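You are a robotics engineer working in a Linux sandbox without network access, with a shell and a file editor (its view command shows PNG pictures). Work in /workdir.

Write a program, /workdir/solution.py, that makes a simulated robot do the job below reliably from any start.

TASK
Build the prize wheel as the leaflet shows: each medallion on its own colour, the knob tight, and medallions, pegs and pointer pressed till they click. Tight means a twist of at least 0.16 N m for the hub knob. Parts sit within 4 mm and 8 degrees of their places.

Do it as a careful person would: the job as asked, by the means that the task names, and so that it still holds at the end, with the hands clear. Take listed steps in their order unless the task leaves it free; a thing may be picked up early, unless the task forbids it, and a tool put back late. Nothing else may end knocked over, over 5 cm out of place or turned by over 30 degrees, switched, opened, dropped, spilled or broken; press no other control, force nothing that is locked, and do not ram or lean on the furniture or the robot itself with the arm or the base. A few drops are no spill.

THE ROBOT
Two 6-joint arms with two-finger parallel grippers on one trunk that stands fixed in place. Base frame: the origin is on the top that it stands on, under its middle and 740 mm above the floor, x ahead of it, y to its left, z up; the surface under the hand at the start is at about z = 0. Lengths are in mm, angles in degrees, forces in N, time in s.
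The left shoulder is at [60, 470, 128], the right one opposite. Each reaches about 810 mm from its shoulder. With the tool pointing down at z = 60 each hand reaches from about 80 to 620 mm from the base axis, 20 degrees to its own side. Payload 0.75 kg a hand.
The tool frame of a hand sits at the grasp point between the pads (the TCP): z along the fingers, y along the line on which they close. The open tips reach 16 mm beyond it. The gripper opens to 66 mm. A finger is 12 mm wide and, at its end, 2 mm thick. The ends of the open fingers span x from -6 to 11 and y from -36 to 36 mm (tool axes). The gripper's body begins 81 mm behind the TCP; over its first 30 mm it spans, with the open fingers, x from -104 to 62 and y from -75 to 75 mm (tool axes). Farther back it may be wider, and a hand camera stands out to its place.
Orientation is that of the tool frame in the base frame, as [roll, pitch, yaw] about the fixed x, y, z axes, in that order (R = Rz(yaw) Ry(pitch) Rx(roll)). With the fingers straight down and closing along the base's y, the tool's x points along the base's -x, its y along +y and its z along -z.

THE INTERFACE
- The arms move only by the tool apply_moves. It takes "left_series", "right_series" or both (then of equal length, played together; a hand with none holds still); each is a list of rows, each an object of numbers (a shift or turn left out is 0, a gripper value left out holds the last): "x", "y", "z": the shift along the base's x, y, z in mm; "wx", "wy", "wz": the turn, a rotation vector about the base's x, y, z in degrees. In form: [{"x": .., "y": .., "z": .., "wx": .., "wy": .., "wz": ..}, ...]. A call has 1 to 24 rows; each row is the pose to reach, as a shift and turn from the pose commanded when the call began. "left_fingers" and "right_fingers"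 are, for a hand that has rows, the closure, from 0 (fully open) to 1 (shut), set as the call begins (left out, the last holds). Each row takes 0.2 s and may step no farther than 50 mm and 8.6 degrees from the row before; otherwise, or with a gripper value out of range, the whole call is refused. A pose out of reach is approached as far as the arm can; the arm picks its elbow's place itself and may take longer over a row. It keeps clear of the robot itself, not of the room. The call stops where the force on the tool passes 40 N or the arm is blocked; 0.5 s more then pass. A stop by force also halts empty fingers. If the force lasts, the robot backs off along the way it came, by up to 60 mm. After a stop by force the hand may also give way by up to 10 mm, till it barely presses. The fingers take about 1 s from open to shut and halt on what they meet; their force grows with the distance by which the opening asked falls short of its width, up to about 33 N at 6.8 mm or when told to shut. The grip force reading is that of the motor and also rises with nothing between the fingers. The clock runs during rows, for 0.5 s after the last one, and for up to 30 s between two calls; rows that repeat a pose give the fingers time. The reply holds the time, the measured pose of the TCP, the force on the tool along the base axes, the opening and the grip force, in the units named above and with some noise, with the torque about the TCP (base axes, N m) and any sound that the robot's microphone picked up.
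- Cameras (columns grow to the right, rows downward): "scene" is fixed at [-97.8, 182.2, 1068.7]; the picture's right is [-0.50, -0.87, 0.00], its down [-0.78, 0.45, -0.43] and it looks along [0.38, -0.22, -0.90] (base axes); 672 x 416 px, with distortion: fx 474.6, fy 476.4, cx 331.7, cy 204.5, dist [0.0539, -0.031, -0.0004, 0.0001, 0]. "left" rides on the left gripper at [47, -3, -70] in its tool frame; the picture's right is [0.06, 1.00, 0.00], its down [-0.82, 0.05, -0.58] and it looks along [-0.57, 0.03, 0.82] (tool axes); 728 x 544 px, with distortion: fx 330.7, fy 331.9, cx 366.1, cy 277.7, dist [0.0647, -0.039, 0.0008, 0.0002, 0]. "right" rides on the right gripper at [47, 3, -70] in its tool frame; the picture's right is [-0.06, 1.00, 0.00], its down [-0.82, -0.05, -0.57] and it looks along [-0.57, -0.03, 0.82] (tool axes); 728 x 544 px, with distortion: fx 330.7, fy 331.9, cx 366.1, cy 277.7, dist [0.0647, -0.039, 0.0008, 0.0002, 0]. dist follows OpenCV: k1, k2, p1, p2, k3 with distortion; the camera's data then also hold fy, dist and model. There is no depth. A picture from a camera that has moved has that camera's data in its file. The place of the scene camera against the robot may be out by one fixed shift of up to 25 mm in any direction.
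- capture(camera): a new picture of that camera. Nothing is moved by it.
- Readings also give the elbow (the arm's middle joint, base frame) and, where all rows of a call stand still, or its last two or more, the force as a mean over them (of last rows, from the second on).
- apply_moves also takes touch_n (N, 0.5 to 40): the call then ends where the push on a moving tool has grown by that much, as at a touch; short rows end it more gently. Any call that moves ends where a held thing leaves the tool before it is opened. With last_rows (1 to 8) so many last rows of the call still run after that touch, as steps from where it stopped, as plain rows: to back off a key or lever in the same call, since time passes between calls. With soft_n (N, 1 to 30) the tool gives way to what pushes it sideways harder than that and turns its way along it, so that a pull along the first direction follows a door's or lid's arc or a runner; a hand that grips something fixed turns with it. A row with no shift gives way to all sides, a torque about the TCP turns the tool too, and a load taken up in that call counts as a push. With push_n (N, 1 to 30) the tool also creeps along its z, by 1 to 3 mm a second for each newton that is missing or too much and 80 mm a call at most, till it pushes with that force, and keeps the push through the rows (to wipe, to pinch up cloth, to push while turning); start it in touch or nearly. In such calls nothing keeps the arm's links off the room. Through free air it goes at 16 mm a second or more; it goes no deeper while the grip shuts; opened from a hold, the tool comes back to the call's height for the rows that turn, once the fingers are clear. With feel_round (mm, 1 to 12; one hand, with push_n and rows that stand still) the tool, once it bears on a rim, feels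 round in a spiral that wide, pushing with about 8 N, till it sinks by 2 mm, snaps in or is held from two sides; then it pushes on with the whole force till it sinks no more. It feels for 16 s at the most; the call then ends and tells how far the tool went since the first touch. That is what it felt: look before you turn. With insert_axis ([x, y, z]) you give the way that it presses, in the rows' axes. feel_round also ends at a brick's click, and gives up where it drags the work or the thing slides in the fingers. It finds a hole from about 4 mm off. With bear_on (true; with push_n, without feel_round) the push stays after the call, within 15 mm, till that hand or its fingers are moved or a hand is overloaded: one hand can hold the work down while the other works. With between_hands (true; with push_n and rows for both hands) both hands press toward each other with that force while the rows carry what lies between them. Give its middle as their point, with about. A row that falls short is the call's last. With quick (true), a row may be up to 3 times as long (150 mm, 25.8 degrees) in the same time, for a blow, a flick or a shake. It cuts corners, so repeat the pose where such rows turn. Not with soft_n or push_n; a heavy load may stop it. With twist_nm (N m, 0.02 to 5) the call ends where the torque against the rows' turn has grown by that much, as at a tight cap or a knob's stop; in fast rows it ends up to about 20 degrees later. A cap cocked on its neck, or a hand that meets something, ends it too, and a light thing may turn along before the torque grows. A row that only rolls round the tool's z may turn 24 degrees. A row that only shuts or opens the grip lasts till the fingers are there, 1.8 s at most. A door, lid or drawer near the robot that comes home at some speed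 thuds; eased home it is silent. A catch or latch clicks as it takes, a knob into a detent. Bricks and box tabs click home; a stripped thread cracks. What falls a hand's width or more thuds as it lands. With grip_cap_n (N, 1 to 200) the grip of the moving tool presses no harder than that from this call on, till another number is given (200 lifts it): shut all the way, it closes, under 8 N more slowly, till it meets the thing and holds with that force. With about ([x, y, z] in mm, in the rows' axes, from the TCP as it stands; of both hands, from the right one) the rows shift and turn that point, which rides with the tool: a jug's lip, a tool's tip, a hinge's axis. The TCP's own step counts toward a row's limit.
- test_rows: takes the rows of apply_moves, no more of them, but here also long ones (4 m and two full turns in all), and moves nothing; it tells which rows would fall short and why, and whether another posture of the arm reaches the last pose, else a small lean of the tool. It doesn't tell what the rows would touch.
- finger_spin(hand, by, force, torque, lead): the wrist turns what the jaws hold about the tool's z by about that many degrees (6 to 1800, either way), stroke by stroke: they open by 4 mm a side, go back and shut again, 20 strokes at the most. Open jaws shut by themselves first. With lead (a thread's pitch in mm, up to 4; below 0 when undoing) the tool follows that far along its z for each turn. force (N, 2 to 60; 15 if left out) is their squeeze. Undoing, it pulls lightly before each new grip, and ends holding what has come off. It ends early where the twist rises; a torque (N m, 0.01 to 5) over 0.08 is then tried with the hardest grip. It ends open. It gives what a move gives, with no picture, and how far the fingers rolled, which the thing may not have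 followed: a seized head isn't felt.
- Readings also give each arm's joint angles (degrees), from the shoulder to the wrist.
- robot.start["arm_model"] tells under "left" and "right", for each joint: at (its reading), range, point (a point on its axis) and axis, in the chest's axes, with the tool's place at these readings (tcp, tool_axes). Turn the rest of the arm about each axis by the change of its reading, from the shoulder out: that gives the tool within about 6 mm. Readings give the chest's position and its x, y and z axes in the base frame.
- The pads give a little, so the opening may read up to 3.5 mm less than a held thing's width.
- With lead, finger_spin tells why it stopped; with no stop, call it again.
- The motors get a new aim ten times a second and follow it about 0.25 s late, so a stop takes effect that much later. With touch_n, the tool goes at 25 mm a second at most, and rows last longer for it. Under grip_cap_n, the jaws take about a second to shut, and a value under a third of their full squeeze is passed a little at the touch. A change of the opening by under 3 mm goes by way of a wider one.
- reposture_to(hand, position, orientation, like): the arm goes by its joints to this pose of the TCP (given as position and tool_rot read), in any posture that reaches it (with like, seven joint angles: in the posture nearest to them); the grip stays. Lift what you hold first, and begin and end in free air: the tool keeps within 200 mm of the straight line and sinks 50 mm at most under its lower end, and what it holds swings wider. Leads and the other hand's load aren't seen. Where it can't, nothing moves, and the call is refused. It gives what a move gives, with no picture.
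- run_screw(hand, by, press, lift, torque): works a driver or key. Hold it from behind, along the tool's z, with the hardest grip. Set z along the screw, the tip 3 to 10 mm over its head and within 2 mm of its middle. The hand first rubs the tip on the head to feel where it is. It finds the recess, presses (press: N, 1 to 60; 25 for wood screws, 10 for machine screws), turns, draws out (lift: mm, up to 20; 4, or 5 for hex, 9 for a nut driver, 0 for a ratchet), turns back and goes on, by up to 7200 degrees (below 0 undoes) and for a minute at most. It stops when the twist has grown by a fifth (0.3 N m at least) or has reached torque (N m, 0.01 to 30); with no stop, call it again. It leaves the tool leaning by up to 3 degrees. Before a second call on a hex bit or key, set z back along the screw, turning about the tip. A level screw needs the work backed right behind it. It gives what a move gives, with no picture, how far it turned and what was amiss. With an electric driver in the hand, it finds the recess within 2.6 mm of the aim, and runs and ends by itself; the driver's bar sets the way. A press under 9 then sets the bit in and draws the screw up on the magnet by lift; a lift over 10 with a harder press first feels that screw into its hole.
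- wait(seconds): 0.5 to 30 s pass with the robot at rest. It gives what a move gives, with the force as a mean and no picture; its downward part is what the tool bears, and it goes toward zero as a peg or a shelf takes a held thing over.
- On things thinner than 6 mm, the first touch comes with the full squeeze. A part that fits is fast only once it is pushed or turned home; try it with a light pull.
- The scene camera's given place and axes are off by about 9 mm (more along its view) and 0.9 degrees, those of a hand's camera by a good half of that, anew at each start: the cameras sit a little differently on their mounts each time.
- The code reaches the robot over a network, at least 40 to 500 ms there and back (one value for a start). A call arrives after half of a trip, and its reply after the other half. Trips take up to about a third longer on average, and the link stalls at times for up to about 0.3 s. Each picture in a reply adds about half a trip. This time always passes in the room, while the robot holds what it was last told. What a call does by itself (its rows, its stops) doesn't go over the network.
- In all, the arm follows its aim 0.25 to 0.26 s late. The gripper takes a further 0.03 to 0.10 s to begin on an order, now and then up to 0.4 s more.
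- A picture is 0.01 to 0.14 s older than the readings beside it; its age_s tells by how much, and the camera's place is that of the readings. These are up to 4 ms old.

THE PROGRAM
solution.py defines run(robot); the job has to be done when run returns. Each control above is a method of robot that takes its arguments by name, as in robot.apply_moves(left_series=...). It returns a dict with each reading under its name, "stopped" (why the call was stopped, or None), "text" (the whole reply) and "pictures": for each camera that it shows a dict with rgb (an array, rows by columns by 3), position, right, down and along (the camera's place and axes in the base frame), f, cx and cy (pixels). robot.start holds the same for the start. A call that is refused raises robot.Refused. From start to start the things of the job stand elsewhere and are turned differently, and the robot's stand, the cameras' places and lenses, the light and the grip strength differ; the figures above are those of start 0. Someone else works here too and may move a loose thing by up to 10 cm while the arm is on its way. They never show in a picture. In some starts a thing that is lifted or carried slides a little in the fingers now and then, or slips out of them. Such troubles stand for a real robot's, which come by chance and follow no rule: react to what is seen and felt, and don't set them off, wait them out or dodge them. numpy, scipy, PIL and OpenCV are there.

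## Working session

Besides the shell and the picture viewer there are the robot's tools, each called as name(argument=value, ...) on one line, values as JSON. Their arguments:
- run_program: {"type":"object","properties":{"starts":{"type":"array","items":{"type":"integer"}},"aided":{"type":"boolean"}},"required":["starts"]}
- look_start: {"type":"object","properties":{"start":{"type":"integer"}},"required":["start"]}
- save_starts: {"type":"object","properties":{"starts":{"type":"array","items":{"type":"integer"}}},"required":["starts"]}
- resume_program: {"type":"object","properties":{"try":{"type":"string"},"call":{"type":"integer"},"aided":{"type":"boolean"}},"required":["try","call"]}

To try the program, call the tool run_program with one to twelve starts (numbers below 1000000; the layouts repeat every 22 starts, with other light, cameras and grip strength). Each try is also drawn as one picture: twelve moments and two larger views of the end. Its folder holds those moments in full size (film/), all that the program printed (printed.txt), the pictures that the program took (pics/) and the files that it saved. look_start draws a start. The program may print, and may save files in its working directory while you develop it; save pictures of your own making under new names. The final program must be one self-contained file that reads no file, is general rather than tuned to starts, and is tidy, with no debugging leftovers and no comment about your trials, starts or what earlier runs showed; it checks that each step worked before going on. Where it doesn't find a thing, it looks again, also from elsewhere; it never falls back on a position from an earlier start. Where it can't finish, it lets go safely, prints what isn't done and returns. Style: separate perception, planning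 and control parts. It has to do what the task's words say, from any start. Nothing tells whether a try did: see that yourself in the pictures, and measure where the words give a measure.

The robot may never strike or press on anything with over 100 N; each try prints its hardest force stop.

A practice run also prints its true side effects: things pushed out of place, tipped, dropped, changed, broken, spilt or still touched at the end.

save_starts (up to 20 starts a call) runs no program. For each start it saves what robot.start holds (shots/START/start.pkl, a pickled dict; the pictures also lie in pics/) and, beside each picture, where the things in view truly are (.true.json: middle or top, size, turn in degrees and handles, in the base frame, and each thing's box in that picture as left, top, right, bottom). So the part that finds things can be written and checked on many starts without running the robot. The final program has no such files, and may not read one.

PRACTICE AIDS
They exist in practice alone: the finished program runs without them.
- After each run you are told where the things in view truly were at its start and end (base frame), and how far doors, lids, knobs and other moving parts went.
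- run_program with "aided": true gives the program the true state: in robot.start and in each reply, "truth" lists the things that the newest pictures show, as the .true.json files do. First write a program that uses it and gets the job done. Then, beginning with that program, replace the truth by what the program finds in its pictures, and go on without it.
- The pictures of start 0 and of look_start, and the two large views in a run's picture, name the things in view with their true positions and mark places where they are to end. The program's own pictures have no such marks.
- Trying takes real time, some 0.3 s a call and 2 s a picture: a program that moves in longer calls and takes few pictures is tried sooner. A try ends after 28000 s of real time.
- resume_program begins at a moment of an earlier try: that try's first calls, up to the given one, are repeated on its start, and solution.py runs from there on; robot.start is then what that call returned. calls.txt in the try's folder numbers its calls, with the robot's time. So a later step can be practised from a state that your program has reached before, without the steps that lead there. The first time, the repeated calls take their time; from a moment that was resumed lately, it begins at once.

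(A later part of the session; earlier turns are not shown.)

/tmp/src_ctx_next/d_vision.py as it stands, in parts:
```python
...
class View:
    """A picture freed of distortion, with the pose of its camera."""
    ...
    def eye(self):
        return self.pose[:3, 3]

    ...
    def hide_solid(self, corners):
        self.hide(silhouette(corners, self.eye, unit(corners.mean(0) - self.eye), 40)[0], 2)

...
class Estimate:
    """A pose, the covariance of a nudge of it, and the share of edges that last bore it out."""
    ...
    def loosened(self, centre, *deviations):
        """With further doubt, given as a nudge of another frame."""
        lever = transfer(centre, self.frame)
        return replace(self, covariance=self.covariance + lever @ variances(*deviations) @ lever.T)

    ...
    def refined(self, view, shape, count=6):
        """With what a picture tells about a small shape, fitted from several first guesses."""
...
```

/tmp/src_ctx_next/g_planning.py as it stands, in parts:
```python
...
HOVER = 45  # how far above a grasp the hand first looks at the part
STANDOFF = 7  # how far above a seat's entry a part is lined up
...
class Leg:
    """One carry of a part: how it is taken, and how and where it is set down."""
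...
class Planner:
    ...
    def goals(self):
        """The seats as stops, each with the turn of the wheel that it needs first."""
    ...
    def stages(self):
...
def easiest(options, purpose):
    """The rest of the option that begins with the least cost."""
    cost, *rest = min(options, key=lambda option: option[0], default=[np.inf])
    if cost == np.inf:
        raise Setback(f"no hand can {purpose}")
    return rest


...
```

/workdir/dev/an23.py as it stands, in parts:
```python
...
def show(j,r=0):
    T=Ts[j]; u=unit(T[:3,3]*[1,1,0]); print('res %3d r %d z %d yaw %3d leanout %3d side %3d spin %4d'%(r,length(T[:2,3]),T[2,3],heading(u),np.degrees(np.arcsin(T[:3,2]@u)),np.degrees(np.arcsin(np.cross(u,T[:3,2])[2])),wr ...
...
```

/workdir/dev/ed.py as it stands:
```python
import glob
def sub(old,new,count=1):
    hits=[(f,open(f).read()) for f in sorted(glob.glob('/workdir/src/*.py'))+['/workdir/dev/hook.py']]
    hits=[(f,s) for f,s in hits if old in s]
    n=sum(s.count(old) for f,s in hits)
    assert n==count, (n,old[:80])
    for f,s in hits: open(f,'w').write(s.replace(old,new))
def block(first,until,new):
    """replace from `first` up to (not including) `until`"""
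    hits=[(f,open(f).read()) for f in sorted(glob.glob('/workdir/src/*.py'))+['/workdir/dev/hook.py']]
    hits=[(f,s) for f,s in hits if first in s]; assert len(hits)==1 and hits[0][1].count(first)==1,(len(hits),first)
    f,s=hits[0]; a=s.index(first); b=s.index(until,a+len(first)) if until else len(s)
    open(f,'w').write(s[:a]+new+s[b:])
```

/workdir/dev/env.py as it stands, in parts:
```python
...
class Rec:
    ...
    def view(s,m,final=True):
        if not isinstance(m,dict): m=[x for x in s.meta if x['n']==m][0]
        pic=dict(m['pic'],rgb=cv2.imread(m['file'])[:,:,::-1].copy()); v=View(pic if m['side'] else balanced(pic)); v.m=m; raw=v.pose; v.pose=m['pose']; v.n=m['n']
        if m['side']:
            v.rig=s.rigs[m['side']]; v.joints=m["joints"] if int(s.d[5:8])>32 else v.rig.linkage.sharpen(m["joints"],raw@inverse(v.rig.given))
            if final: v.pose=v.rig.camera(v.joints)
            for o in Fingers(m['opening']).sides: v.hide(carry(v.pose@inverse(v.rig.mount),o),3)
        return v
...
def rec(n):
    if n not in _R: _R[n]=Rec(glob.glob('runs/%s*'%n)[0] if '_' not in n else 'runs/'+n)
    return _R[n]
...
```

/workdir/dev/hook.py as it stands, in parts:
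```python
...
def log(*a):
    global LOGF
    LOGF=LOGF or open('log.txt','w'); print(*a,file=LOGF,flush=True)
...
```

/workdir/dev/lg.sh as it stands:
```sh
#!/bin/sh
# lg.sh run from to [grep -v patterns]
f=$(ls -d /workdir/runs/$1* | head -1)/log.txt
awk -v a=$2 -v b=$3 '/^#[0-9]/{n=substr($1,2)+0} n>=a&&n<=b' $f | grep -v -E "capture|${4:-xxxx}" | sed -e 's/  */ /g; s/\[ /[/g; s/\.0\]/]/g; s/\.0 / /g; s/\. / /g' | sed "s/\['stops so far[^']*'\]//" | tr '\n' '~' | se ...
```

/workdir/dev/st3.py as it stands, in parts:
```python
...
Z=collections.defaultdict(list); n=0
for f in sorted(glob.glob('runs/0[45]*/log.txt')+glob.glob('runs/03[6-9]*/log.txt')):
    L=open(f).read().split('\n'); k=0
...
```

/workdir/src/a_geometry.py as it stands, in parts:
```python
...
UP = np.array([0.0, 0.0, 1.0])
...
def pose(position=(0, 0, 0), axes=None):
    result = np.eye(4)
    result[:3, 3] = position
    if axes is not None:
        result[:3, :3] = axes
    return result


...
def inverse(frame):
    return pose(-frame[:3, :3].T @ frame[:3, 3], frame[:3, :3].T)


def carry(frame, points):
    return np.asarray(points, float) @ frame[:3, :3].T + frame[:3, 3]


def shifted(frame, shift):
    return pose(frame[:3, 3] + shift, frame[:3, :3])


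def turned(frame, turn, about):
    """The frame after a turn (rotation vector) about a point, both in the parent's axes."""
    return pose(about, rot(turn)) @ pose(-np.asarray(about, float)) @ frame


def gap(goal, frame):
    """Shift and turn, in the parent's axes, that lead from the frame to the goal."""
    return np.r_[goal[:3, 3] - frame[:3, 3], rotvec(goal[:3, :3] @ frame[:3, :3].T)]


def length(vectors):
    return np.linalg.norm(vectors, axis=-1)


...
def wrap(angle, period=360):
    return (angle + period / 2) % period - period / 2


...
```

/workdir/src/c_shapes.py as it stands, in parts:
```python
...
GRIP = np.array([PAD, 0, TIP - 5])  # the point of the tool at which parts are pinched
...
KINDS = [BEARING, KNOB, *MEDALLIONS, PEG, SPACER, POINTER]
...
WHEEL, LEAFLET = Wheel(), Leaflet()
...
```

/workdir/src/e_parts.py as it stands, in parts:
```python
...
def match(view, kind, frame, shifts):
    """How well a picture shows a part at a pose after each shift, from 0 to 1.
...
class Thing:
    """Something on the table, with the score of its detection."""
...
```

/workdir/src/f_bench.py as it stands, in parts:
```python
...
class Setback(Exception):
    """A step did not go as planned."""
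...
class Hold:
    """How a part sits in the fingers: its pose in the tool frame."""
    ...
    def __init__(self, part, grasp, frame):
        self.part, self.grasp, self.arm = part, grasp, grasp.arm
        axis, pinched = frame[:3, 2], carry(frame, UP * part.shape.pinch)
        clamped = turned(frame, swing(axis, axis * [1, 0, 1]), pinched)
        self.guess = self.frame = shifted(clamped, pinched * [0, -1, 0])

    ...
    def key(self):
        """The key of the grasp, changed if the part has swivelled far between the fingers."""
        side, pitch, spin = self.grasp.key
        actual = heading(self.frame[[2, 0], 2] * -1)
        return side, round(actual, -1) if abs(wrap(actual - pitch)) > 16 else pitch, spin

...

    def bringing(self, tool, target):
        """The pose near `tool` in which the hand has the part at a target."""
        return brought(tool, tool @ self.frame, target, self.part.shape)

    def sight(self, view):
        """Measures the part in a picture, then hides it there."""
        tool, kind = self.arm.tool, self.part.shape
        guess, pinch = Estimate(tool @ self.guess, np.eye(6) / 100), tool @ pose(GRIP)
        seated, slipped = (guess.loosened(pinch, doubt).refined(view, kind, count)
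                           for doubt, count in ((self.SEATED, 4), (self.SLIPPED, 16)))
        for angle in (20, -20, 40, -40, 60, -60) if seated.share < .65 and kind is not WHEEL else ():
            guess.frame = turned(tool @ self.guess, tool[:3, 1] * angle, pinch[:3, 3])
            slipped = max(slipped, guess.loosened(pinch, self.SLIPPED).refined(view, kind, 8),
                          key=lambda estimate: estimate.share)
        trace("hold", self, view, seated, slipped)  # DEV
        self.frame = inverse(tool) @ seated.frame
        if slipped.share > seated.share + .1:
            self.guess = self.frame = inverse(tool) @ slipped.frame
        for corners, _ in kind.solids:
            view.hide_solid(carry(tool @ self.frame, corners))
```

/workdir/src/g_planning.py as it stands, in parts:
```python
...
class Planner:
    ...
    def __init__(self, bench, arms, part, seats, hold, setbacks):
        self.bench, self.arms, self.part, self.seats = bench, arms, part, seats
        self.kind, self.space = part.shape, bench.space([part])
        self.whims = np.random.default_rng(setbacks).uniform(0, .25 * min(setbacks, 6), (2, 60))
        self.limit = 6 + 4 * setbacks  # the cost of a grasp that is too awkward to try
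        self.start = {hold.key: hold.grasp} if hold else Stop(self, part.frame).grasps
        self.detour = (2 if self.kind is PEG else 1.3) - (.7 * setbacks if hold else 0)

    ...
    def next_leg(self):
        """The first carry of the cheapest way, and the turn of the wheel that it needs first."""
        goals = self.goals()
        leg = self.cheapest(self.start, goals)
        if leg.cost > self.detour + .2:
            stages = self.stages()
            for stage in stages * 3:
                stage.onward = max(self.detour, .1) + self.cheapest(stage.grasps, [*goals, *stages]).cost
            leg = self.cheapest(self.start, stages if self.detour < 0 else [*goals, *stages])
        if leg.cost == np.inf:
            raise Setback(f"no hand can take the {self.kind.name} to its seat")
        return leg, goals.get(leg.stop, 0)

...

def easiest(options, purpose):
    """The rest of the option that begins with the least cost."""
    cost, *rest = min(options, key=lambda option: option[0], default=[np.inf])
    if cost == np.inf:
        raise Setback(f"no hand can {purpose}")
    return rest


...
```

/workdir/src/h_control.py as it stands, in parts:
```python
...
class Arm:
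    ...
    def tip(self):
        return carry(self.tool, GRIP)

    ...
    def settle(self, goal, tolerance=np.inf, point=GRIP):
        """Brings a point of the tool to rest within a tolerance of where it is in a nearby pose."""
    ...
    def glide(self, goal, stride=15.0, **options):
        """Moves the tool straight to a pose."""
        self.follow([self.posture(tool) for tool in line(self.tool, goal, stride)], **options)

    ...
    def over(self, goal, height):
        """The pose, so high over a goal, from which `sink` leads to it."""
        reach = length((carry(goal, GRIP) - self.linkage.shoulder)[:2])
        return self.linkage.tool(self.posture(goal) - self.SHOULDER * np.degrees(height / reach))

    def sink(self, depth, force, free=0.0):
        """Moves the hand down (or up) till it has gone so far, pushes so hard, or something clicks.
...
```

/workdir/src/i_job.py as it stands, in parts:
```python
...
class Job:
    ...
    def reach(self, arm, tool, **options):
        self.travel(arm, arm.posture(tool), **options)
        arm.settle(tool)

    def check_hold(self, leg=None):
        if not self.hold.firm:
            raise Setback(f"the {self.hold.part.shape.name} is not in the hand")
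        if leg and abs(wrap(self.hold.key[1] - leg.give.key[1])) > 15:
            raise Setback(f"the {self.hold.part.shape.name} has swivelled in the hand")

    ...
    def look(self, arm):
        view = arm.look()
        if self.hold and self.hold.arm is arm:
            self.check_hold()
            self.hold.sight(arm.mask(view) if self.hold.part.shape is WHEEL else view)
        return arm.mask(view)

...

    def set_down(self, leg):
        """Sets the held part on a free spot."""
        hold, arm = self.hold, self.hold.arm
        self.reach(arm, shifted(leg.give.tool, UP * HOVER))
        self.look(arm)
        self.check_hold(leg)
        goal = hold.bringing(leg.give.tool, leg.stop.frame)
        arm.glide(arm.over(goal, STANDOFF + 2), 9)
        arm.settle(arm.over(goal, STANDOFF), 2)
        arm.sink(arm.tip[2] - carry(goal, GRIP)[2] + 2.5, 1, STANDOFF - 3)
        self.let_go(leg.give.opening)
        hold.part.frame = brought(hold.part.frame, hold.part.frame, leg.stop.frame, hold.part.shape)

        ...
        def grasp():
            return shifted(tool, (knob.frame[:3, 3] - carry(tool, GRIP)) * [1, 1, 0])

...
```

```bash
cd /workdir; cat dev/lc.sh dev/ls.sh dev/pv.py dev/env.py dev/ck.py; dev/ls.sh 055_start131 350 380 | cut -c1-220 | head -60
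```

```text
#!/bin/sh
# compact log: lc.sh run from to [exclude]
/workdir/dev/lg.sh $1 $2 $3 "PART|${4:-xxxx}" | sed -E -e 's/ t [0-9.]+ / /; s/ q \[[^]]*\]//; s/ tq [-0-9.]+//; s/^#[0-9]+ [lr] [0-9]+ .* settle /s/; s/ op [0-9.]+ +(sink|miss)/ \1/; s/sink left/L/; s/push/P/; s/\{.fingers.: /F/; s/^(#[0-9]+ [lr] [0-9]+) .*miss.*/\1 go/' | tr '\n' '~' | sed -E 's/~s\[/ s[/g; s/~ (guide|LINE|sight)/ \1/g' | tr '~' '\n' | cut -c1-330
#!/bin/sh
# summary log: ls.sh run [from] [to]
f=$(ls -d /workdir/runs/$1* | head -1)/log.txt
awk -v a=${2:-0} -v b=${3:-99999} '/^#[0-9]/{n=substr($1,2)+0} n>=a&&n<=b' $f | grep -E "^LEG|^SETB|heard|out of reach|passed its limit" | sed -E "s/^(#[0-9]+) .*heard: ([^']*)'.*/ \1 \2/; s/^(#[0-9]+) .*out of reach.*/ \1 OOR/; s/^(#[0-9]+) .*limit at ([0-9]+).*/ \1 STOP\2/; s/ medallion//; s/\.[0-9]([] ])/\1/g; s/ turn 0//; s/'(l|r)[a-z]*',/\1/; s/^LEG //; s/ op [0-9]+ [0-9]+//; s/; the commanded.*//" | tr '\n' '~' | sed 's/~ #/ #/g' | tr '~' '\n' | cut -c1-200
exec(open('dev/env.py').read())
# pv.py cols scale run:n ...
ims=[]
for sp in sys.argv[3:]:
    d,n=sp.split(':'); v=rec(d).view(int(n)); s=float(sys.argv[2])
    im=cv2.resize(v.rgb[::-1,::-1,::-1],(int(728*s),int(544*s)),interpolation=cv2.INTER_AREA); ims.append(label(np.uint8(255*(im/255.)**.8),sp))
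sheet(ims,int(sys.argv[1]))
import os
os.environ['OMP_NUM_THREADS']=os.environ['OPENBLAS_NUM_THREADS']='1'
import glob,pickle,time,json,sys
for _f in sorted(glob.glob('/workdir/src/*.py')): exec(compile(open(_f).read(),_f,'exec'))
np.set_printoptions(suppress=True,precision=2,linewidth=200)
def dots(im,px,sc,col=(0,255,255),rad=1):
    for u in px:
        if abs(u).max()<2000: cv2.circle(im,tuple(np.round(((u+.5)*sc-.5)*8).astype(int).tolist()),int(8*rad),col,-1,cv2.LINE_AA,3)
    return im
def draw(v,Ps,sc=1,im=None,col=(0,255,255),rad=1):
    if im is None: im=cv2.resize(v.rgb[:,:,::-1],None,fx=sc,fy=sc,interpolation=cv2.INTER_CUBIC if sc>1 else cv2.INTER_AREA)
    return dots(im,v.project(Ps),sc,col,rad)
def sheet(ims,cols,name='out/a.png'):
    ims=list(ims)
    while len(ims)%cols: ims.append(ims[0]*0)
    cv2.imwrite(name,np.vstack([np.hstack(ims[i:i+cols]) for i in range(0,len(ims),cols)]))
def trace(*a): pass
class Rec:
    def __init__(s,d):
        s.d=d; s.D=D=pickle.load(open(d+'/log.pkl','rb')); st=D['start']; s.marks=D['marks']; s.rigs={}
        for k,(g,v) in D['rigs'].items(): s.rigs[k]=HandRig(Linkage(st['arm_model'][k],st['chest position']),g); s.rigs[k].values[:len(v)]=v
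        s.meta=D['views']; F=sorted([f for f in glob.glob(d+'/pics/*.png')],key=lambda f:int(os.path.basename(f).split('_')[0]))
        for m,f in zip(s.meta,F[-len(s.meta):] if len(F)>=len(s.meta) else F[3:]): m['file']=f
    def view(s,m,final=True):
        if not isinstance(m,dict): m=[x for x in s.meta if x['n']==m][0]
        pic=dict(m['pic'],rgb=cv2.imread(m['file'])[:,:,::-1].copy()); v=View(pic if m['side'] else balanced(pic)); v.m=m; raw=v.pose; v.pose=m['pose']; v.n=m['n']
        if m['side']:
            v.rig=s.rigs[m['side']]; v.joints=m["joints"] if int(s.d[5:8])>32 else v.rig.linkage.sharpen(m["joints"],raw@inverse(v.rig.given))
            if final: v.pose=v.rig.camera(v.joints)
            for o in Fingers(m['opening']).sides: v.hide(carry(v.pose@inverse(v.rig.mount),o),3)
        return v
    def truth(s):
        T=[]
        for m in s.meta:
            for t in m['truth'] or []:
                if not any(t['name']==u['name'] and length(np.subtract(t['centre'],u['centre']))<4 for u in T): T.append(t)
        return T
def kind_of(t):
    n=t['name']
    for k in KINDS:
        if n.endswith(k.name): return k
def frame_of(t,flip=False):
    k=kind_of(t); c=np.array(t['centre'],float)
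    if k is POINTER: return level(c+polar(20,t['yaw'])-UP*9.5,t['yaw']+180)
    A=np.eye(3)
    if t['tilt']>45: A=rot([0,0,t['yaw']+90+180*flip])@rot([0,t['tilt'],0])
    return pose(c,A)@pose(-UP*k.height/2)
def crop(v,c,half,sc,*sets):
    u=v.project(np.array([c]))[0].round().astype(int); M=np.float32([[sc,0,(half-u[0]+.5)*sc-.5],[0,sc,(half-u[1]+.5)*sc-.5]])
    im=cv2.warpAffine(v.rgb[:,:,::-1],M,(int(2*half*sc),)*2,flags=cv2.INTER_CUBIC); im=np.uint8(255*(im/255.)**.75)
    for P,col in zip(sets,((255,255,0),(255,0,255),(0,255,0))): dots(im,v.project(P)-u+half,sc,col,.8)
    return im[::-1,::-1].copy()
def label(im,s,y=12): cv2.putText(im,s,(3,y),0,.4,(0,255,255),1); return im
_R={}
def rec(n):
    if n not in _R: _R[n]=Rec(glob.glob('runs/%s*'%n)[0] if '_' not in n else 'runs/'+n)
    return _R[n]
SURV='005_start5 005_start21 006_start1 006_start2 006_start6 006_start9 006_start10 006_start12 006_start17 006_start19'.split()
import re
class _U(pickle.Unpickler):
    def persistent_load(s,n): return None if n.startswith('SPY') else eval(n,globals())
def load(d,n):
    N=sorted(int(re.findall(r'ck(\d+)',f)[0]) for f in glob.glob('runs/%s/ck*.pkl'%d)); n=[x for x in N if x>=n][0]
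    return _U(open('runs/%s/ck%d.pkl'%(d,n),'rb')).load()[0],n
class Refused(Exception): pass
#355 pointer [-6 -143 9] up 1 cost 0 (r 20, 330) seat [174 -19 80]
SETBACK #371 the pointer has swivelled in the hand 
SETBACK #371 no hand can take the pointer to its seat 
SETBACK #371 no hand can take the pointer to its seat 
SETBACK #371 no hand can take the pointer to its seat 
SETBACK #371 no hand can take the pointer to its seat 
SETBACK #371 no hand can take the pointer to its seat 
SETBACK #371 no hand can take the pointer to its seat 
```

```bash
cd /workdir; cat src/d_vision.py
```

```text
# =============================================================================================
# Perception, first part: pictures, and fitting shapes to them.
# =============================================================================================

def tone(rgb):
    """Redness, blueness and brightness, as logarithms, so that light and cast are offsets."""
    logs = np.log(np.asarray(rgb, np.float32) + 10)
    return logs @ np.array([[1, 0, .15], [-1, -1, .15], [0, 1, .15]], np.float32)


def balanced(picture):
    """A picture of the room, well exposed and with its dark parts (robot, floor) a warm grey."""
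    dark, bright = np.percentile(picture["rgb"], (20, 85), (0, 1)) + 1
    gains = np.array([1.12, 1, .95]) * dark[1] / dark * 190 / bright[1]
    return {**picture, "rgb": np.uint8(np.minimum(picture["rgb"] * gains, 255))}


def sample(image, pixels, method=cv2.INTER_LINEAR):
    if not pixels.size:
        return np.zeros(pixels.shape[:-1] + image.shape[2:], image.dtype)
    places = np.clip(pixels, -9, 9999).astype(np.float32).reshape(-1, pixels.shape[-2], 2)
    return cv2.remap(image, places, None, method).reshape(pixels.shape[:-1] + image.shape[2:])


class View:
    """A picture freed of distortion, with the pose of its camera."""

    def __init__(self, picture):
        self.focal = np.array([picture["f"], picture.get("fy", picture["f"])])
        self.centre = np.array([picture["cx"], picture["cy"]])
        matrix = np.r_[np.c_[np.diag(self.focal), self.centre], [[0, 0, 1]]]
        rows, columns = picture["rgb"].shape[:2]
        u, v = cv2.initUndistortRectifyMap(matrix, np.array(picture.get("dist", np.zeros(5))),
                                           None, matrix, (columns, rows), cv2.CV_32FC1)
        self.rgb = cv2.remap(picture["rgb"], u, v, cv2.INTER_CUBIC, None, cv2.BORDER_REPLICATE)
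        self.clear = ((u > 2) & (v > 2) & (u < columns - 3) & (v < rows - 3)).astype(np.uint8)
        axes = np.array([picture["right"], picture["down"], picture["along"]]).T
        self.pose = pose(picture["position"], Rotation.from_matrix(axes).as_matrix())
        self.rig = self.joints = None

    @property
    def eye(self):
        return self.pose[:3, 3]

    def project(self, points, camera=None):
        local = carry(inverse(self.pose if camera is None else camera), points)
        return local[..., :2] / np.maximum(local[..., 2:], 1) * self.focal + self.centre

    def shows(self, pixels):
        inside = np.clip(pixels, 0, np.array(self.clear.shape[::-1]) - 1)
        u, v = np.moveaxis(np.round(inside).astype(int), -1, 0)
        return (self.clear[v, u] > 0) & np.all(inside == pixels, -1)

    def hide(self, outline, margin):
        corners = [np.clip(self.project(outline), -9000, 9000).astype(np.int32)]
        cv2.fillPoly(self.clear, corners, 0)
        cv2.polylines(self.clear, corners, True, 0, 2 * margin)

    def hide_solid(self, corners):
        self.hide(silhouette(corners, self.eye, unit(corners.mean(0) - self.eye), 40)[0], 2)

    def colour(self, points):
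        pixels = self.project(points)
        seen = sample(self.rgb, pixels)[self.shows(pixels)]
        return np.median(seen, 0) if len(seen) else np.zeros(3)

    @cached_property
    def wood(self):
        """The tone of the table, which serves as white balance."""
        tones = tone(self.rgb[::4, ::4][self.clear[::4, ::4] > 0])
        red, blue, bright = tones.T
        woody = tones[(red + blue < -.04) & (blue < -.15) & (red > 0) & (bright > 2)]
        return np.median(np.vstack([woody, np.tile([.22, -.36, 2.3], (100, 1))]), 0)

    @cached_property
    def labels(self):
        """For each pixel, 1 + the index of the nearest of TONES; 0 where nothing is seen."""
        tones = tone(cv2.blur(self.rgb, (3, 3))) - np.float32(self.wood)
        misfits = [np.square(tones - np.float32(known)) @ np.float32([1, 1, .5])
                   for known, _ in TONES.values()]
        return (np.argmin(misfits, 0) + 1).astype(np.uint8) * self.clear

    @cached_property
    def likeness(self):
        """For each colour, a picture of how surely the pixels have it, from 0 to 255."""
        tones, odds = tone(cv2.GaussianBlur(self.rgb, (3, 3), .7)) - np.float32(self.wood), []
        for known, scatter in np.float32([*TONES.values(), SHEEN]):
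            misfit = 1 + np.square(tones - known) @ (scatter ** -2 / 6)
            odds.append(1 / (np.square(np.square(misfit)) * scatter.prod()))
        odds.append(odds.pop() + odds.pop())
        rivals = sum(odds[:3]) + sum(odds[3:]) / 4
        return {name: np.uint8(255 * odd / (.75 * odd + rivals))
                for name, odd in list(zip(TONES, odds))[3:]}

    def across(self, points, along, out):
        """Pixels of edge points, outward normals there, and pixels per mm along those."""
        pixels = self.project(points)
        normals = unit(self.project(points + .1 * along) - pixels)[:, ::-1] * [1, -1]
        scale = 10 * np.sum((self.project(points + .1 * out) - pixels) * normals, 1)
        return pixels, normals * np.where(scale < 0, -1, 1)[:, None], np.abs(scale)


def agreement(view, shape, frame, nudges):
    """After each nudge of a shape, the share of its colour patches that a picture bears out."""
    points = np.vstack([spots for spots, _ in shape.patches])
    expected = [list(TONES).index(name) + 1 for spots, name in shape.patches for _ in spots]
    turns = Rotation.from_rotvec(nudges[:, 3:], degrees=True).as_matrix()
    moved = points @ turns.transpose(0, 2, 1) + nudges[:, None, :3]
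    found = sample(view.labels, view.project(carry(frame, moved)), cv2.INTER_NEAREST)
    return np.sum(found == expected, 1) / (np.sum(found > 0, 1) + 8)


def search(view, shape, frame, covariance):
    """The pose, within an uncertainty, at which a shape's colours agree best with a picture."""
    chance = np.random.default_rng(0)
    root, best = np.linalg.cholesky(covariance), np.zeros((1, 6))
    for count, spread in ((3000, 1.2), (800, .4), (600, .25), (600, .15), (600, .08), (600, .04)):
        tries = np.vstack([best, chance.choice(best, count) + chance.normal(0, spread, (count, 6))])
        scores = agreement(view, shape, frame, tries @ root.T) - .002 * np.sum(tries ** 2, 1)
        best = tries[np.argsort(-scores)[:20]]
    return frame @ nudge(root @ best[0]), scores.max()


def step(profiles, window):
    """At each place of each profile, the mean after it less the mean before it."""
    total = np.cumsum(profiles, 1)
    rows, places = np.ogrid[:profiles.shape[0], :profiles.shape[1]]
    window = np.reshape(window, (-1, 1))
    at = [total[rows, np.clip(places + shift, 0, profiles.shape[1] - 1)]
          for shift in (window, 0, -1, -1 - window)]
    return ((at[0] - at[1] - at[2] + at[3]).T / window.T).T


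def evidence(view, frame, edges, reach):
    """How much each half pixel across each edge point looks like that edge, from 0 to 1."""
    axes = frame[:3, :3].T
    pixels, normals, scale = view.across(carry(frame, edges.points), edges.along @ axes,
                                         edges.out @ axes)
    steps = np.arange(-2 * reach - 17, 2 * reach + 18) / 2
    places = pixels[:, None] + normals[:, None] * steps[:, None]
    beside = normals[:, None, ::-1] * [1, -1]
    profiles = np.mean([sample(view.rgb, places + beside * d) for d in (-1, 0, 1)], 0)
    wide = np.clip(scale * edges.width * 2, 3, 16).astype(int)
    if edges.paint is None:
        sharp = 200 * length(step(tone(profiles), 2))
        fitting = np.minimum(length(step(tone(profiles), 4)) / .2, 1)
    elif isinstance(edges.paint, str):
        sharp = np.maximum(step(profiles[..., :2].mean(-1), 2), 0)
        fitting = np.clip(step(np.log(profiles[..., :2].mean(-1) + 10), 4) / .35, 0, 1)
    else:
        sharp = length(step(profiles, 2))
        foreign = np.minimum(length(tone(profiles) - tone(edges.paint)[:, None]) / .3, 1)
        fitting = np.maximum(step(foreign, wide), 0)
    strength = (fitting * sharp / (maximum_filter(sharp, (1, 7)) + 8)) ** 2
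    hidden = maximum_filter(~view.shows(places), (1, 7))
    return pixels, normals, np.where(hidden, 0, strength)[:, 17:-17]


@dataclass
class Fit:
    """A fitted pose, what the picture alone tells about it, and how many edge points agree."""
    frame: np.ndarray
    information: np.ndarray
    matched: float
    share: float


def align(view, shape, guess, covariance, reaches, begin=None):
    """Draws a shape's edges to those in a picture, looking ever less far (pixels) for them."""
    frame, prior = guess if begin is None else begin, np.linalg.inv(covariance)
    for reach in reaches:
        edges = shape.edges(view, frame)
        pixels, normals, strength = evidence(view, frame, edges, reach)
        jacobian = np.array([np.sum((view.project(carry(frame @ nudge(d), edges.points)) - pixels)
                                    * normals, 1) * 100 for d in np.eye(6) / 100]).T
        steps, change = np.arange(-2 * reach, 2 * reach + 1) / 2, np.zeros(6)
        pull = prior @ offset(frame, guess)
        for spread in np.repeat([.6, .4, .28], 4) * reach:
            likely = strength * np.exp(-.5 * ((steps - (jacobian @ change)[:, None]) / spread) ** 2)
            mass = likely.sum(1)
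            trust, aim = mass / (mass + .3), likely @ steps / (mass + 1e-9)
            weighted = jacobian.T * trust / (1 + spread) ** 2
            change = np.linalg.solve(weighted @ jacobian + prior, weighted @ aim + pull)
        frame = frame @ nudge(change)
    return Fit(frame, weighted @ jacobian, trust.sum(), trust.sum() / (view.shows(pixels).sum() + 5))


def variances(*deviations):
    return np.diag(np.square(np.hstack(deviations)).astype(float))


def in_sight(view, shape, frame):
    """How many of a shape's edge points lie in a picture."""
    return view.shows(view.project(carry(frame, shape.edges(view, frame).points))).sum()


def recognise(view, shape, guess, covariance):
    """The fit of a large thing near a guess, found by its colours if need be; else None."""
    if in_sight(view, shape, guess) < 60:
        return None
    fits = [align(view, shape, guess, covariance, (8, 4, 3))]
    doubt = np.sqrt(np.trace(covariance[:3, :3]) + 3 * np.trace(covariance[3:, 3:]))
    if doubt > 5 or fits[0].share < .4:
        begin = search(view, shape, guess, covariance + variances(3, 3, 2, .5, .5, .5))[0]
        fits += [align(view, shape, guess, 4 * covariance, reaches, begin)
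                 for reaches in ((16, 8, 4, 3), (6, 4, 3))]
    fit = max(fits, key=lambda fit: fit.matched)
    if isinstance(shape, Wheel):  # its edges repeat with every sector; its colours don't
        turns = np.outer(range(6), [0, 0, 0, 0, 0, 60])
        best = np.argmax(agreement(view, shape, fit.frame, turns) + .15 * np.eye(6)[0])
        if best:
            fit = align(view, shape, fit.frame @ nudge(turns[best]), covariance, (4, 3))
    trace("sight", shape, guess, fit, doubt)  # DEV
    return fit if fit.share > .3 and fit.matched > 30 else None


@dataclass
class Estimate:
    """A pose, the covariance of a nudge of it, and the share of edges that last bore it out."""
    frame: np.ndarray
    covariance: np.ndarray
    share: float = 0.0

    def at(self, place):
        """The estimate of a frame that is fixed to this one."""
        lever = transfer(np.eye(4), place)
        return Estimate(self.frame @ place, lever @ self.covariance @ lever.T, self.share)

    def loosened(self, centre, *deviations):
        """With further doubt, given as a nudge of another frame."""
        lever = transfer(centre, self.frame)
        return replace(self, covariance=self.covariance + lever @ variances(*deviations) @ lever.T)

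    def updated(self, fit):
        information = np.linalg.inv(self.covariance) + fit.information
        return Estimate(fit.frame, np.linalg.inv(information), fit.share)

    def refined(self, view, shape, count=6):
        """With what a picture tells about a small shape, fitted from several first guesses."""
        root = np.linalg.cholesky(self.covariance)
        tries = np.vstack([np.zeros(6), np.random.default_rng(0).normal(0, 1, (count - 1, 6))])
        fits = [align(view, shape, self.frame, self.covariance, (7, 4, 3, 2),
                      self.frame @ nudge(root @ draw)) for draw in tries]
        return self.updated(max(fits, key=lambda fit: fit.matched - np.sum(
            np.linalg.solve(root, offset(self.frame, fit.frame)) ** 2) / 2))


# =============================================================================================
# Perception, second part: where the cameras and the large things truly are.
# =============================================================================================

WOBBLE = (.4, .4, .4, .1, .1, .1)  # how far a calibrated camera's pose errs from picture to picture


class SceneRig:
    """The fixed camera. Its unknowns are a nudge of its given pose."""

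    def __init__(self, view):
        self.given = view.pose
        self.values, self.deviations = np.zeros(6), np.array([15, 15, 20, .8, .8, .8])

    def camera(self, joints):
        return self.given @ nudge(self.values)

    def sensitivity(self, joints):
        return np.eye(6)


class HandRig:
    """An arm with its camera. Unknown are each joint's offset and give, and the camera's seat."""

    SAG = np.array([0, 1.02, .58, .5, .5, 0])  # degrees for each unit of burden

    def __init__(self, linkage, mount):
        self.linkage, self.given = linkage, mount
        self.values = np.zeros(18)
        self.deviations = np.array([2.5, 1, 1, 4, 2, 2.5,
                                    .01, .3, .3, .3, .3, .01,
                                    4, 4, 8, .5, .5, .5])

    @property
    def mount(self):
        return self.given @ nudge(self.values[12:])

    def error(self, joints):
        """The true joint angles less their readings."""
        return self.values[:6] + self.values[6:12] * self.linkage.burden(joints)

    def order(self, joints):
        """The joint angles to command so that the arm balances at the given true ones."""
        return joints - self.error(joints) - self.SAG * self.linkage.burden(joints)

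    def camera(self, joints):
        """The camera's pose at these readings; without readings, its pose on the tool."""
        if joints is None:
            return self.mount
        return self.linkage.tool(joints + self.error(joints)) @ self.mount

    def sensitivity(self, joints):
        """The nudge of the camera for a unit change of each unknown."""
        if joints is None:
            return np.eye(18)[12:]
        motion = transfer(np.eye(4), self.mount) @ self.linkage.jacobian(joints + self.values[:6])
        return np.hstack([motion, motion * self.linkage.burden(joints), np.eye(6)])


class Landmark:
    """A thing of known shape. Its unknowns are a nudge of a first guess at its pose."""

    def __init__(self, shape, guess, deviations):
        self.shape, self.guess = shape, guess
        self.values, self.deviations = np.zeros(6), np.array(deviations, float)

    @property
    def frame(self):
        return self.guess @ nudge(self.values)


class Piece(Landmark):
    """A large thing on the table. Till it is found, it is sought about a place near a neighbour."""

    def __init__(self, shape, neighbour, place, yaw, spread, turn):
        super().__init__(shape, level(place, yaw), [30, 30, .2, .03, .03, 6])
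        self.neighbour, self.place, self.found = neighbour, self.guess, False
        self.spread = variances(spread, spread, 0, 0, 0, turn)

    def spot(self, view, doubt):
        """Takes as its guess the pose at which a picture shows its colours. Tells if there is one."""
        frame, score = search(view, self.shape, self.guess, self.spread + doubt)
        trace("spot", type(self.shape).__name__, round(score, 2), in_sight(view, self.shape, frame))  # DEV
        shown = score > .52 and in_sight(view, self.shape, frame) > 60
        if shown:
            self.guess = level([*frame[:2, 3], self.guess[2, 3]], heading(frame[:, 0]))
        return shown

    def expect(self):
        if self.neighbour and not self.found:
            self.guess = shifted(self.place, self.neighbour.frame[:3, 3] * [1, 1, 0])


def layout():
    """The base before the robot, the trays to its right and left, and the leaflet behind it."""
    base = Piece(BASE, None, (320, 50, 0), -90, 80, 10)
    wheel = Piece(WHEEL, base, (0, 300, 4), -90, 40, 70)
    return [base, Piece(PARTS_TRAY, base, (0, -300, 0), -90, 40, 10), wheel,
            Piece(WHEEL_TRAY, wheel, (0, 0, 0), 0, 8, 25), Piece(LEAFLET, base, (180, 0, 0), 0, 40, 5)]


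class Calibration:
    """Finds the unknowns of rigs and landmarks that best explain all sightings."""

    def __init__(self):
        self.slots, self.sightings = {}, []
        self.covariance = np.zeros((0, 0))
        self.pieces = [self.add(piece) for piece in layout()]

    def add(self, unknown):
        first = len(self.covariance)
        self.slots[unknown] = slice(first, first + len(unknown.values))
        self.covariance = block_diag(self.covariance, variances(unknown.deviations))
        return unknown

    def predict(self, rig, joints, landmark):
        """The landmark's pose in the camera's frame, and its nudge for each unknown."""
        relative = inverse(rig.camera(joints)) @ landmark.frame
        jacobian = np.zeros((6, len(self.covariance)))
        jacobian[:, self.slots[landmark]] = np.eye(6)
        jacobian[:, self.slots[rig]] = -transfer(np.eye(4), relative) @ rig.sensitivity(joints)
        return relative, jacobian

    def note(self, view, joints, landmark, fit, wobble):
        relative = inverse(view.pose) @ fit.frame
        information = np.linalg.solve(np.eye(6) + fit.information @ wobble, fit.information)
        self.sightings.append((view.rig, joints, landmark, relative, information))
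        self.solve()
        view.pose = view.rig.camera(view.joints)

    def sight(self, view, piece):
        """Looks for a piece about where it should be, and learns from it if it is there."""
        def doubts():
            relative, jacobian = self.predict(view.rig, view.joints, piece)
            lever = transfer(np.eye(4), relative)
            return jacobian @ self.covariance @ jacobian.T, lever @ variances(WOBBLE) @ lever.T

        if piece.found or piece.spot(view, sum(doubts()) - variances(piece.deviations)):
            covariance, wobble = doubts()
            fit = recognise(view, piece.shape, piece.frame, covariance + 4 * wobble)
            if fit:
                piece.found = True
                self.note(view, view.joints, piece, fit, wobble)

    def sight_pieces(self, view, reach=np.inf):
        """Learns from the known pieces within reach, nearest first, and then seeks the others."""
        def distance(piece):
            return length(piece.frame[:3, 3] - view.eye)

        for piece in sorted(self.pieces, key=lambda piece: distance(piece) if piece.found else np.inf):
            piece.expect()
            if distance(piece) < reach and (piece.shape is not WHEEL_TRAY or piece.neighbour.found):
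                self.sight(view, piece)

    def sight_fingers(self, view, opening):
        """Learns how the camera sits on the hand from the fingers in its picture."""
        rig = view.rig
        lever = transfer(rig.mount, np.eye(4))
        covariance = lever @ variances(1.5 * rig.deviations[12:]) @ lever.T
        guess = view.pose @ inverse(rig.given)
        fit = max((align(view, Fingers(opening), guess, covariance, (50, 24, 12, 6, 3),
                         shifted(guess, view.pose[:3, 2] * depth))
                   for depth in (-18, -9, 0, 9, 18)), key=lambda fit: fit.matched)
        trace("fingers", view, fit)  # DEV
        if fit.share > .55:
            tool = self.add(Landmark(None, np.eye(4), [.2, .2, .2, .1, .1, .1]))
            self.note(view, None, tool, fit, np.zeros((6, 6)))
        return fit.share > .55

    def solve(self):
        prior = np.hstack([unknown.deviations for unknown in self.slots]) ** -2.0
        for stage in range(4):
            normal = np.diag(prior)
            pull = -prior * np.hstack([unknown.values for unknown in self.slots])
            for rig, joints, landmark, seen, information in self.sightings:
                relative, jacobian = self.predict(rig, joints, landmark)
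                miss = offset(relative, seen)
                weight = 1 / (1 + miss @ information @ miss / 15) if stage else 1
                normal += weight * jacobian.T @ information @ jacobian
                pull += weight * jacobian.T @ information @ miss
            self.covariance = np.linalg.inv(normal)
            for unknown, slot in self.slots.items():
                unknown.values = unknown.values + self.covariance[slot] @ pull
```

```bash
cd /workdir; rm -rf /tmp/src_ctx2; cp -r src /tmp/src_ctx2; cat > /tmp/e1.py <<'E'
exec(open('/workdir/dev/ed.py').read())
block('''    def sight(self, view):
        """Measures the part in a picture, then hides it there."""''', None, '''    def sight(self, view):
        """Measures the part in a picture, then hides it there.

        The farther it seems to have swivelled since it was taken, the plainer that has to show."""
        def fitted(frame, doubt, count, swivel=0):
            guess = Estimate(turned(tool @ frame, tool[:3, 1] * swivel, self.arm.tip), np.eye(6) / 100)
            return guess.loosened(tool @ pose(GRIP), doubt).refined(view, kind, count)

        def merit(estimate):
            return estimate.share - length(gap(estimate.frame, tool @ self.taken)[3:]) / 400

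        tool, kind = self.arm.tool, self.part.shape
        seated, rivals = fitted(self.guess, self.SEATED, 4), [fitted(self.guess, self.SLIPPED, 16)]
        if merit(seated) < .65 and kind is not WHEEL:
            rivals += [fitted(self.taken, self.SLIPPED, 8, swivel) for swivel in range(-60, 61, 20)]
        slipped = max(rivals, key=merit)
        trace("hold", self, view, seated, slipped)  # DEV
        self.frame = inverse(tool) @ seated.frame
        if merit(slipped) > merit(seated) + .09:
            self.guess = self.frame = inverse(tool) @ slipped.frame
        for corners, _ in kind.solids:
            view.hide_solid(carry(tool @ self.frame, corners))
''')
sub('''        self.guess = self.frame = shifted(clamped, pinched * [0, -1, 0])''','''        self.taken = self.guess = self.frame = shifted(clamped, pinched * [0, -1, 0])''')
sub('''    def bringing(self, tool, target):''','''    def suits(self, grasp):
        return abs(wrap(self.key[1] - grasp.key[1])) <= 15

    def bringing(self, tool, target):''')
sub('''        if leg and abs(wrap(self.hold.key[1] - leg.give.key[1])) > 15:''','''        if leg and not self.hold.suits(leg.give):''')
block('''    def set_down(self, leg):''','''        arm.sink(arm.tip[2] - carry(goal, GRIP)[2] + 2.5, 1, STANDOFF - 3)''','''    def set_down(self, leg):
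        """Sets the held part on a free spot; just as it hangs, if the hand cannot right it."""
        hold, arm, goal = self.hold, self.hold.arm, leg.give.tool
        overhang = 0 if hold.suits(leg.give) else 25
        self.reach(arm, shifted(goal, UP * (HOVER + overhang)))
        self.look(arm)
        if not overhang:
            self.check_hold(leg)
            goal = hold.bringing(goal, leg.stop.frame)
        arm.glide(arm.over(goal, STANDOFF + overhang + 2), 9)
        arm.settle(arm.over(goal, STANDOFF + overhang), 2)
''')
block('''        if leg.cost == np.inf:
            raise Setback(f"no hand can take the {self.kind.name} to its seat")''','''def easiest(''','''        if leg.cost < np.inf:
            return leg, goals.get(leg.stop, 0)
        if self.hold:
            return self.refuge(), 0
        raise Setback(f"no hand can take the {self.kind.name} to its seat")

    def refuge(self):
        """The carry that sets the held part down on a free spot, as nearly righted as may be."""
        options = [(give.cost + np.abs(wrap(np.subtract(give.key[1:], self.hold.key[1:]))).sum(), give, stage)
                   for stage in self.stages() for give in stage.grasps.values() if give.arm is self.hold.arm]
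        return Leg(0, self.hold.grasp, *easiest(options, f"set the {self.kind.name} down"))


''')
sub('''        self.bench, self.arms, self.part, self.seats = bench, arms, part, seats
''','''        self.bench, self.arms, self.part, self.seats, self.hold = bench, arms, part, seats, hold
''')
E
python3 /tmp/e1.py
cat > /tmp/t1.py <<'E'
exec(open('dev/env.py').read())
import re
class A: pass
cases=[]
for f in sorted(glob.glob('runs/0[45]*/log.txt')):
    n=0;kind=''
    for l in open(f):
        if l.startswith('LEG'): kind=l.split()[2]
        if l.startswith('#'): n=int(l.split()[0][1:])
        m=re.match(r'\s+HOLD ([\d.]+) \[([^\]]*)\] ([\d.]+) \[([^\]]*)\](.*)',l)
        if m and (float(m[3])>float(m[1])+.07 or kind=='pointer' and float(m[1])<.62): cases.append((f.split('/')[1],n,l.strip()))
print(len(cases))
def trace(tag,*a):
    if tag=='hold':
        h,v,s1,s2=a; I=inverse(h.arm.tool); print('     NEW %.2f %.2f'%(s1.share,s2.share),gap(I@s2.frame,h.guess).round(1),end=' ')
for d,n,l in cases:
    try:
        R=rec(d); v=R.view(n,False)
    except Exception as e: print(d,n,'x',e); continue
    g=[x for x in R.D['fits'] if x[0]==n and x[1]=='guess'][0]
    kind=[k for k in list(KINDS)+[WHEEL] if k.name==g[2]][0]
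    arm=A(); arm.tool=v.pose@inverse(v.m['mount']); arm.tip=carry(arm.tool,GRIP)
    if kind is not WHEEL: v.clear=View(dict(v.m['pic'],rgb=v.rgb)).clear
    h=Hold.__new__(Hold); h.arm=arm; h.part=Thing(kind,g[3]); h.taken=h.guess=h.frame=inverse(arm.tool)@g[3]
    print(d,n,kind.name,re.sub(r'\[[^\]]*\] ','',l,1)); h.sight(v); print('ACCEPT' if h.guess is not h.taken else '')
E
timeout 550 python3 /tmp/t1.py
```

```text
46
041_start23 863 peg HOLD 0.67 0.75 [-2.5 -0.0 4.0 -0.1 -0.7] ERR [5.0 -0.4 -1.9] tilt 0/2
     NEW 0.67 0.74 [-2.4 -0.   3.8 -0.1 -0.7  0.2] 
041_start27 685 peg HOLD 0.38 0.51 [-15.1 -0.2 6.1 0.4 -17.5] ERR [0.4 1.8 -9.1] tilt 2/46
     NEW 0.38 0.48 [-4.1 -0.3 -2.3  0.2  3.6 -3.2] ACCEPT
041_start27 689 peg HOLD 0.54 0.65 [-3.9 -0.3 4.3 0.6 -10.2] ERR [-0.2 10.9 -2.3] tilt 17/46
     NEW 0.54 0.65 [-3.7 -0.3  4.1  0.7 -9.3 -0.7] 
041_start28 761 peg HOLD 0.64 0.73 [2.1 0.5 5.2 -0.2 10.0] ERR [1.2 -1.8 1.3] tilt 3/10
     NEW 0.64 0.73 [ 2.2  0.5  5.  -0.2 10.  -3.3] 
041_start28 766 peg HOLD 0.65 0.73 [2.4 0.4 5.2 -0.1 10.6] ERR [1.3 -1.9 1.2] tilt 0/7
     NEW 0.65 0.73 [ 2.4  0.4  5.1 -0.1 10.5 -2.7] 
041_start28 775 peg HOLD 0.63 0.73 [2.0 0.5 5.0 -0.2 9.6] ERR [2.3 -2.0 1.0] tilt 0/7
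     NEW 0.63 0.73 [ 2.   0.5  4.9 -0.3  9.6 -3. ] 
041_start28 778 peg HOLD 0.63 0.72 [2.2 0.5 5.1 -0.2 10.2] ERR [1.6 -2.1 0.7] tilt 0/7
     NEW 0.63 0.72 [ 2.3  0.4  4.9 -0.2 10.1 -2.8] 
041_start28 806 peg HOLD 0.50 0.73 [-1.5 -0.3 -0.4 0.3 -11.7] ERR [1.9 -1.0 -1.3] tilt 2/14
     NEW 0.50 0.73 [ -1.5  -0.3  -0.5   0.3 -11.7   0.3] ACCEPT
041_start31 920 pointer HOLD 0.53 0.54 [-0.2 -0.3 -0.3 0.3 0.4]
     NEW 0.53 0.54 [-0.2 -0.3 -0.3  0.3  0.4  1.1] 
041_start31 924 pointer HOLD 0.54 0.54 [0.3 -0.3 -0.9 0.4 0.7]
     NEW 0.54 0.54 [ 0.3 -0.3 -0.8  0.2  1.1  1.4] 
041_start40 1447 peg HOLD 0.60 0.69 [-2.8 0.2 3.0 -0.1 -1.1] ERR [5.4 -3.6 -1.4] tilt 1/0
     NEW 0.60 0.69 [-2.8  0.2  2.9 -0.1 -1.2  0.7] 
041_start40 1453 peg HOLD 0.66 0.75 [-3.0 0.3 3.2 -0.1 -1.3] ERR [6.9 -3.5 -0.8] tilt 4/3
     NEW 0.66 0.75 [-3.   0.3  3.1 -0.2 -1.3  0.9] ACCEPT
041_start40 1461 peg HOLD 0.66 0.74 [-2.8 0.2 3.0 -0.1 -1.0] ERR [5.9 -3.8 -1.1] tilt 2/1
     NEW 0.66 0.73 [-2.8  0.2  3.  -0.1 -1.1  0.6] 
041_start40 1467 peg HOLD 0.63 0.71 [-2.7 0.2 3.0 -0.0 -0.8] ERR [5.8 -3.3 -1.1] tilt 1/1
     NEW 0.63 0.71 [-2.6  0.2  2.9 -0.  -0.8  0.6] 
041_start40 1558 peg HOLD 0.64 0.72 [-2.2 0.2 2.8 -0.1 -0.3] ERR [6.4 -4.1 -1.3] tilt 0/0
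     NEW 0.64 0.71 [-2.1  0.2  2.7 -0.2 -0.3 -0.1] 
041_start43 792 pointer HOLD 0.61 0.62 [0.7 -0.2 -0.9 0.3 0.7]
     NEW 0.61 0.62 [ 0.7 -0.2 -1.   0.4  0.5  0.3] 
041_start43 796 pointer HOLD 0.59 0.59 [0.7 -0.1 -0.6 0.1 1.0] ERR [3.3 3.4 0.0] tilt 0/1
     NEW 0.59 0.59 [ 0.8 -0.1 -0.6 -0.   1.3  0.8] 
042_start24 494 green medallion HOLD 0.36 0.65 [0.6 0.0 8.1 0.0 -6.2] ERR [11.0 -6.3 5.7] tilt 2/175
     NEW 0.36 0.65 [ 0.6  0.   8.1  0.  -6.2 -0.1] ACCEPT
042_start25 778 white medallion HOLD 0.47 0.59 [-0.5 0.0 -0.9 0.0 -6.4] ERR [-5.4 -0.3 -4.2] tilt 92/82
     NEW 0.47 0.59 [-0.5  0.  -0.9  0.  -6.4 -0.8] ACCEPT
042_start62 390 green medallion HOLD 0.68 0.76 [2.2 0.1 -1.3 0.1 0.5] ERR [4.5 -2.0 -0.4] tilt 0/5
     NEW 0.68 0.76 [ 2.2  0.1 -1.3  0.1  0.5  1.3] 
052_start544 650 pointer HOLD 0.60 0.60 [-1.1 0.0 -0.0 -0.0 0.7]
     NEW 0.60 0.60 [-1.2  0.  -0.  -0.   0.5  0.1] 
052_start544 655 pointer HOLD 0.59 0.59 [-1.2 0.1 0.0 -0.2 0.7]
     NEW 0.59 0.59 [-1.2  0.1  0.  -0.2  0.7  0.1] 
053_start131 965 pointer HOLD 0.59 0.59 [-0.9 0.1 -0.9 -0.1 1.2]
     NEW 0.59 0.59 [-0.9  0.1 -0.9 -0.1  1.2  2.5] 
053_start131 968 pointer HOLD 0.58 0.58 [-1.0 0.1 -0.8 -0.2 0.7]
     NEW 0.58 0.58 [-1.   0.1 -0.8 -0.2  0.7  1.6] 
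053_start131 971 pointer HOLD 0.59 0.59 [-0.9 0.1 -0.9 -0.1 0.7]
     NEW 0.59 0.59 [-0.9  0.1 -0.9 -0.1  0.7  1.8] 
053_start142 515 red medallion HOLD 0.71 0.79 [1.0 0.1 2.9 0.1 -1.5] ERR [-1.7 -3.6 1.0] tilt 0/2
     NEW 0.71 0.79 [ 1.   0.1  2.9  0.1 -1.5  0.1] 
053_start142 521 red medallion HOLD 0.67 0.78 [1.2 -0.0 2.6 0.2 -1.3] ERR [-2.0 -3.8 1.4] tilt 1/3
     NEW 0.67 0.78 [ 1.2 -0.   2.6  0.2 -1.3 -0.4] ACCEPT
053_start142 1110 pointer HOLD 0.61 0.65 [-0.6 0.0 0.8 -0.8 -2.7]
     NEW 0.61 0.65 [-0.6  0.   0.8 -0.8 -2.7 -5. ] 
053_start153 774 pointer HOLD 0.57 0.57 [0.2 -0.0 -0.7 0.6 0.7]
     NEW 0.57 0.57 [ 0.2 -0.  -0.7  0.6  0.7  1.8] 
053_start153 778 pointer HOLD 0.57 0.57 [0.3 0.0 -0.8 -0.0 0.7]
     NEW 0.57 0.57 [ 0.3  0.  -0.8 -0.   0.7  1.2] 
053_start559 1185 pointer HOLD 0.48 0.48 [0.9 0.1 -1.4 0.1 -1.6]
     NEW 0.48 0.48 [ 0.9  0.1 -1.4  0.1 -1.6  1.2] 
053_start559 1189 pointer HOLD 0.46 0.48 [1.0 -0.0 -0.4 -0.6 1.8]
     NEW 0.46 0.48 [ 1.  -0.  -0.4 -0.6  1.8  3.1] 
053_start6 800 peg HOLD 0.65 0.77 [-1.6 -0.2 6.3 0.3 -3.7] ERR [-1.5 0.3 -1.2] tilt 92/81
     NEW 0.65 0.77 [-1.6 -0.2  6.3  0.3 -3.7  0.5] ACCEPT
054_start224 799 spacer HOLD 0.61 0.72 [9.2 0.1 -5.8 0.0 16.2] ERR [-1.8 -2.9 -1.5] tilt 1/6
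     NEW 0.61 0.72 [ 9.2  0.1 -5.8  0.  16.2 -0.1] ACCEPT
054_start225 658 peg HOLD 0.50 0.60 [1.3 0.1 -8.2 -0.1 35.1] ERR [-1.5 0.7 1.4] tilt 92/92
     NEW 0.50 0.57 [-0.6 -0.2  0.9  0.1  7.  -0.4] 
054_start225 697 peg HOLD 0.44 0.58 [7.4 -0.8 -12.4 1.5 60.6] ERR [-0.8 2.5 -1.4] tilt 0/178
     NEW 0.44 0.57 [ 2.7  0.2  7.8 -0.3 -5.6 -0.7] ACCEPT
054_start225 702 peg HOLD 0.55 0.65 [-14.3 -0.5 -15.7 1.3 73.8] ERR [-2.7 5.6 -5.8] tilt 90/144
     NEW 0.55 0.60 [-3.6  0.5 -0.3 -0.1  3.   1.8] 
054_start227 554 black medallion HOLD 0.58 0.65 [-5.2 0.2 -3.3 0.1 -39.6] ERR [1.8 5.0 -0.5] tilt 1/0
     NEW 0.58 0.60 [ 2.   0.3 -1.9 -0.2  5.4  1.2] 
054_start231 738 pointer HOLD 0.43 0.76 [3.1 -0.3 -1.3 -1.0 0.4]
     NEW 0.43 0.76 [  3.1  -0.3  -1.3  -1.    0.4 -13.4] ACCEPT
054_start232 729 peg HOLD 0.69 0.79 [-2.6 0.0 5.8 0.0 3.7] ERR [2.7 -0.7 -1.1] tilt 3/0
     NEW 0.69 0.79 [-2.6  0.   5.8  0.   3.7  0.5] ACCEPT
054_start241 721 peg HOLD 0.63 0.77 [-1.3 -0.0 -4.3 -0.1 -1.2] ERR [2.3 3.6 -4.4] tilt 3/0
     NEW 0.63 0.77 [-1.3  0.  -4.2 -0.2 -1.1  0.1] ACCEPT
054_start241 827 pointer HOLD 0.53 0.55 [-0.1 -0.2 -1.0 -0.8 0.6]
     NEW 0.53 0.55 [-0.1 -0.2 -1.  -0.8  0.6 -4.1] 
054_start241 832 pointer HOLD 0.51 0.56 [6.7 0.7 -11.9 -1.8 78.1]
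     NEW 0.51 0.54 [-0.2 -0.2 -1.  -1.4  0.2 -6.2] 
054_start241 834 pointer HOLD 0.52 0.54 [3.3 -0.2 -5.8 0.9 66.5]
     NEW 0.52 0.54 [-0.1 -0.2 -1.1 -1.1  0.4 -5.4] 
055_start131 371 pointer HOLD 0.53 0.65 [3.4 1.3 -4.8 -4.0 56.3] ERR [3.8 2.8 -0.3] tilt 1/1
     NEW 0.53 0.54 [ 1.1  0.  -1.2  0.5  1.5  2.1] 
055_start234 287 pointer HOLD 0.41 0.79 [2.5 -0.1 -1.0 -1.4 0.2]
     NEW 0.41 0.79 [  2.5  -0.1  -1.   -1.4   0.2 -12.5] ACCEPT/tmp/t1.py:25: DeprecationWarning: 'count' is passed as positional argument
  print(d,n,kind.name,re.sub(r'\[[^\]]*\] ','',l,1)); h.sight(v); print('ACCEPT' if h.guess is not h.taken else '')
```

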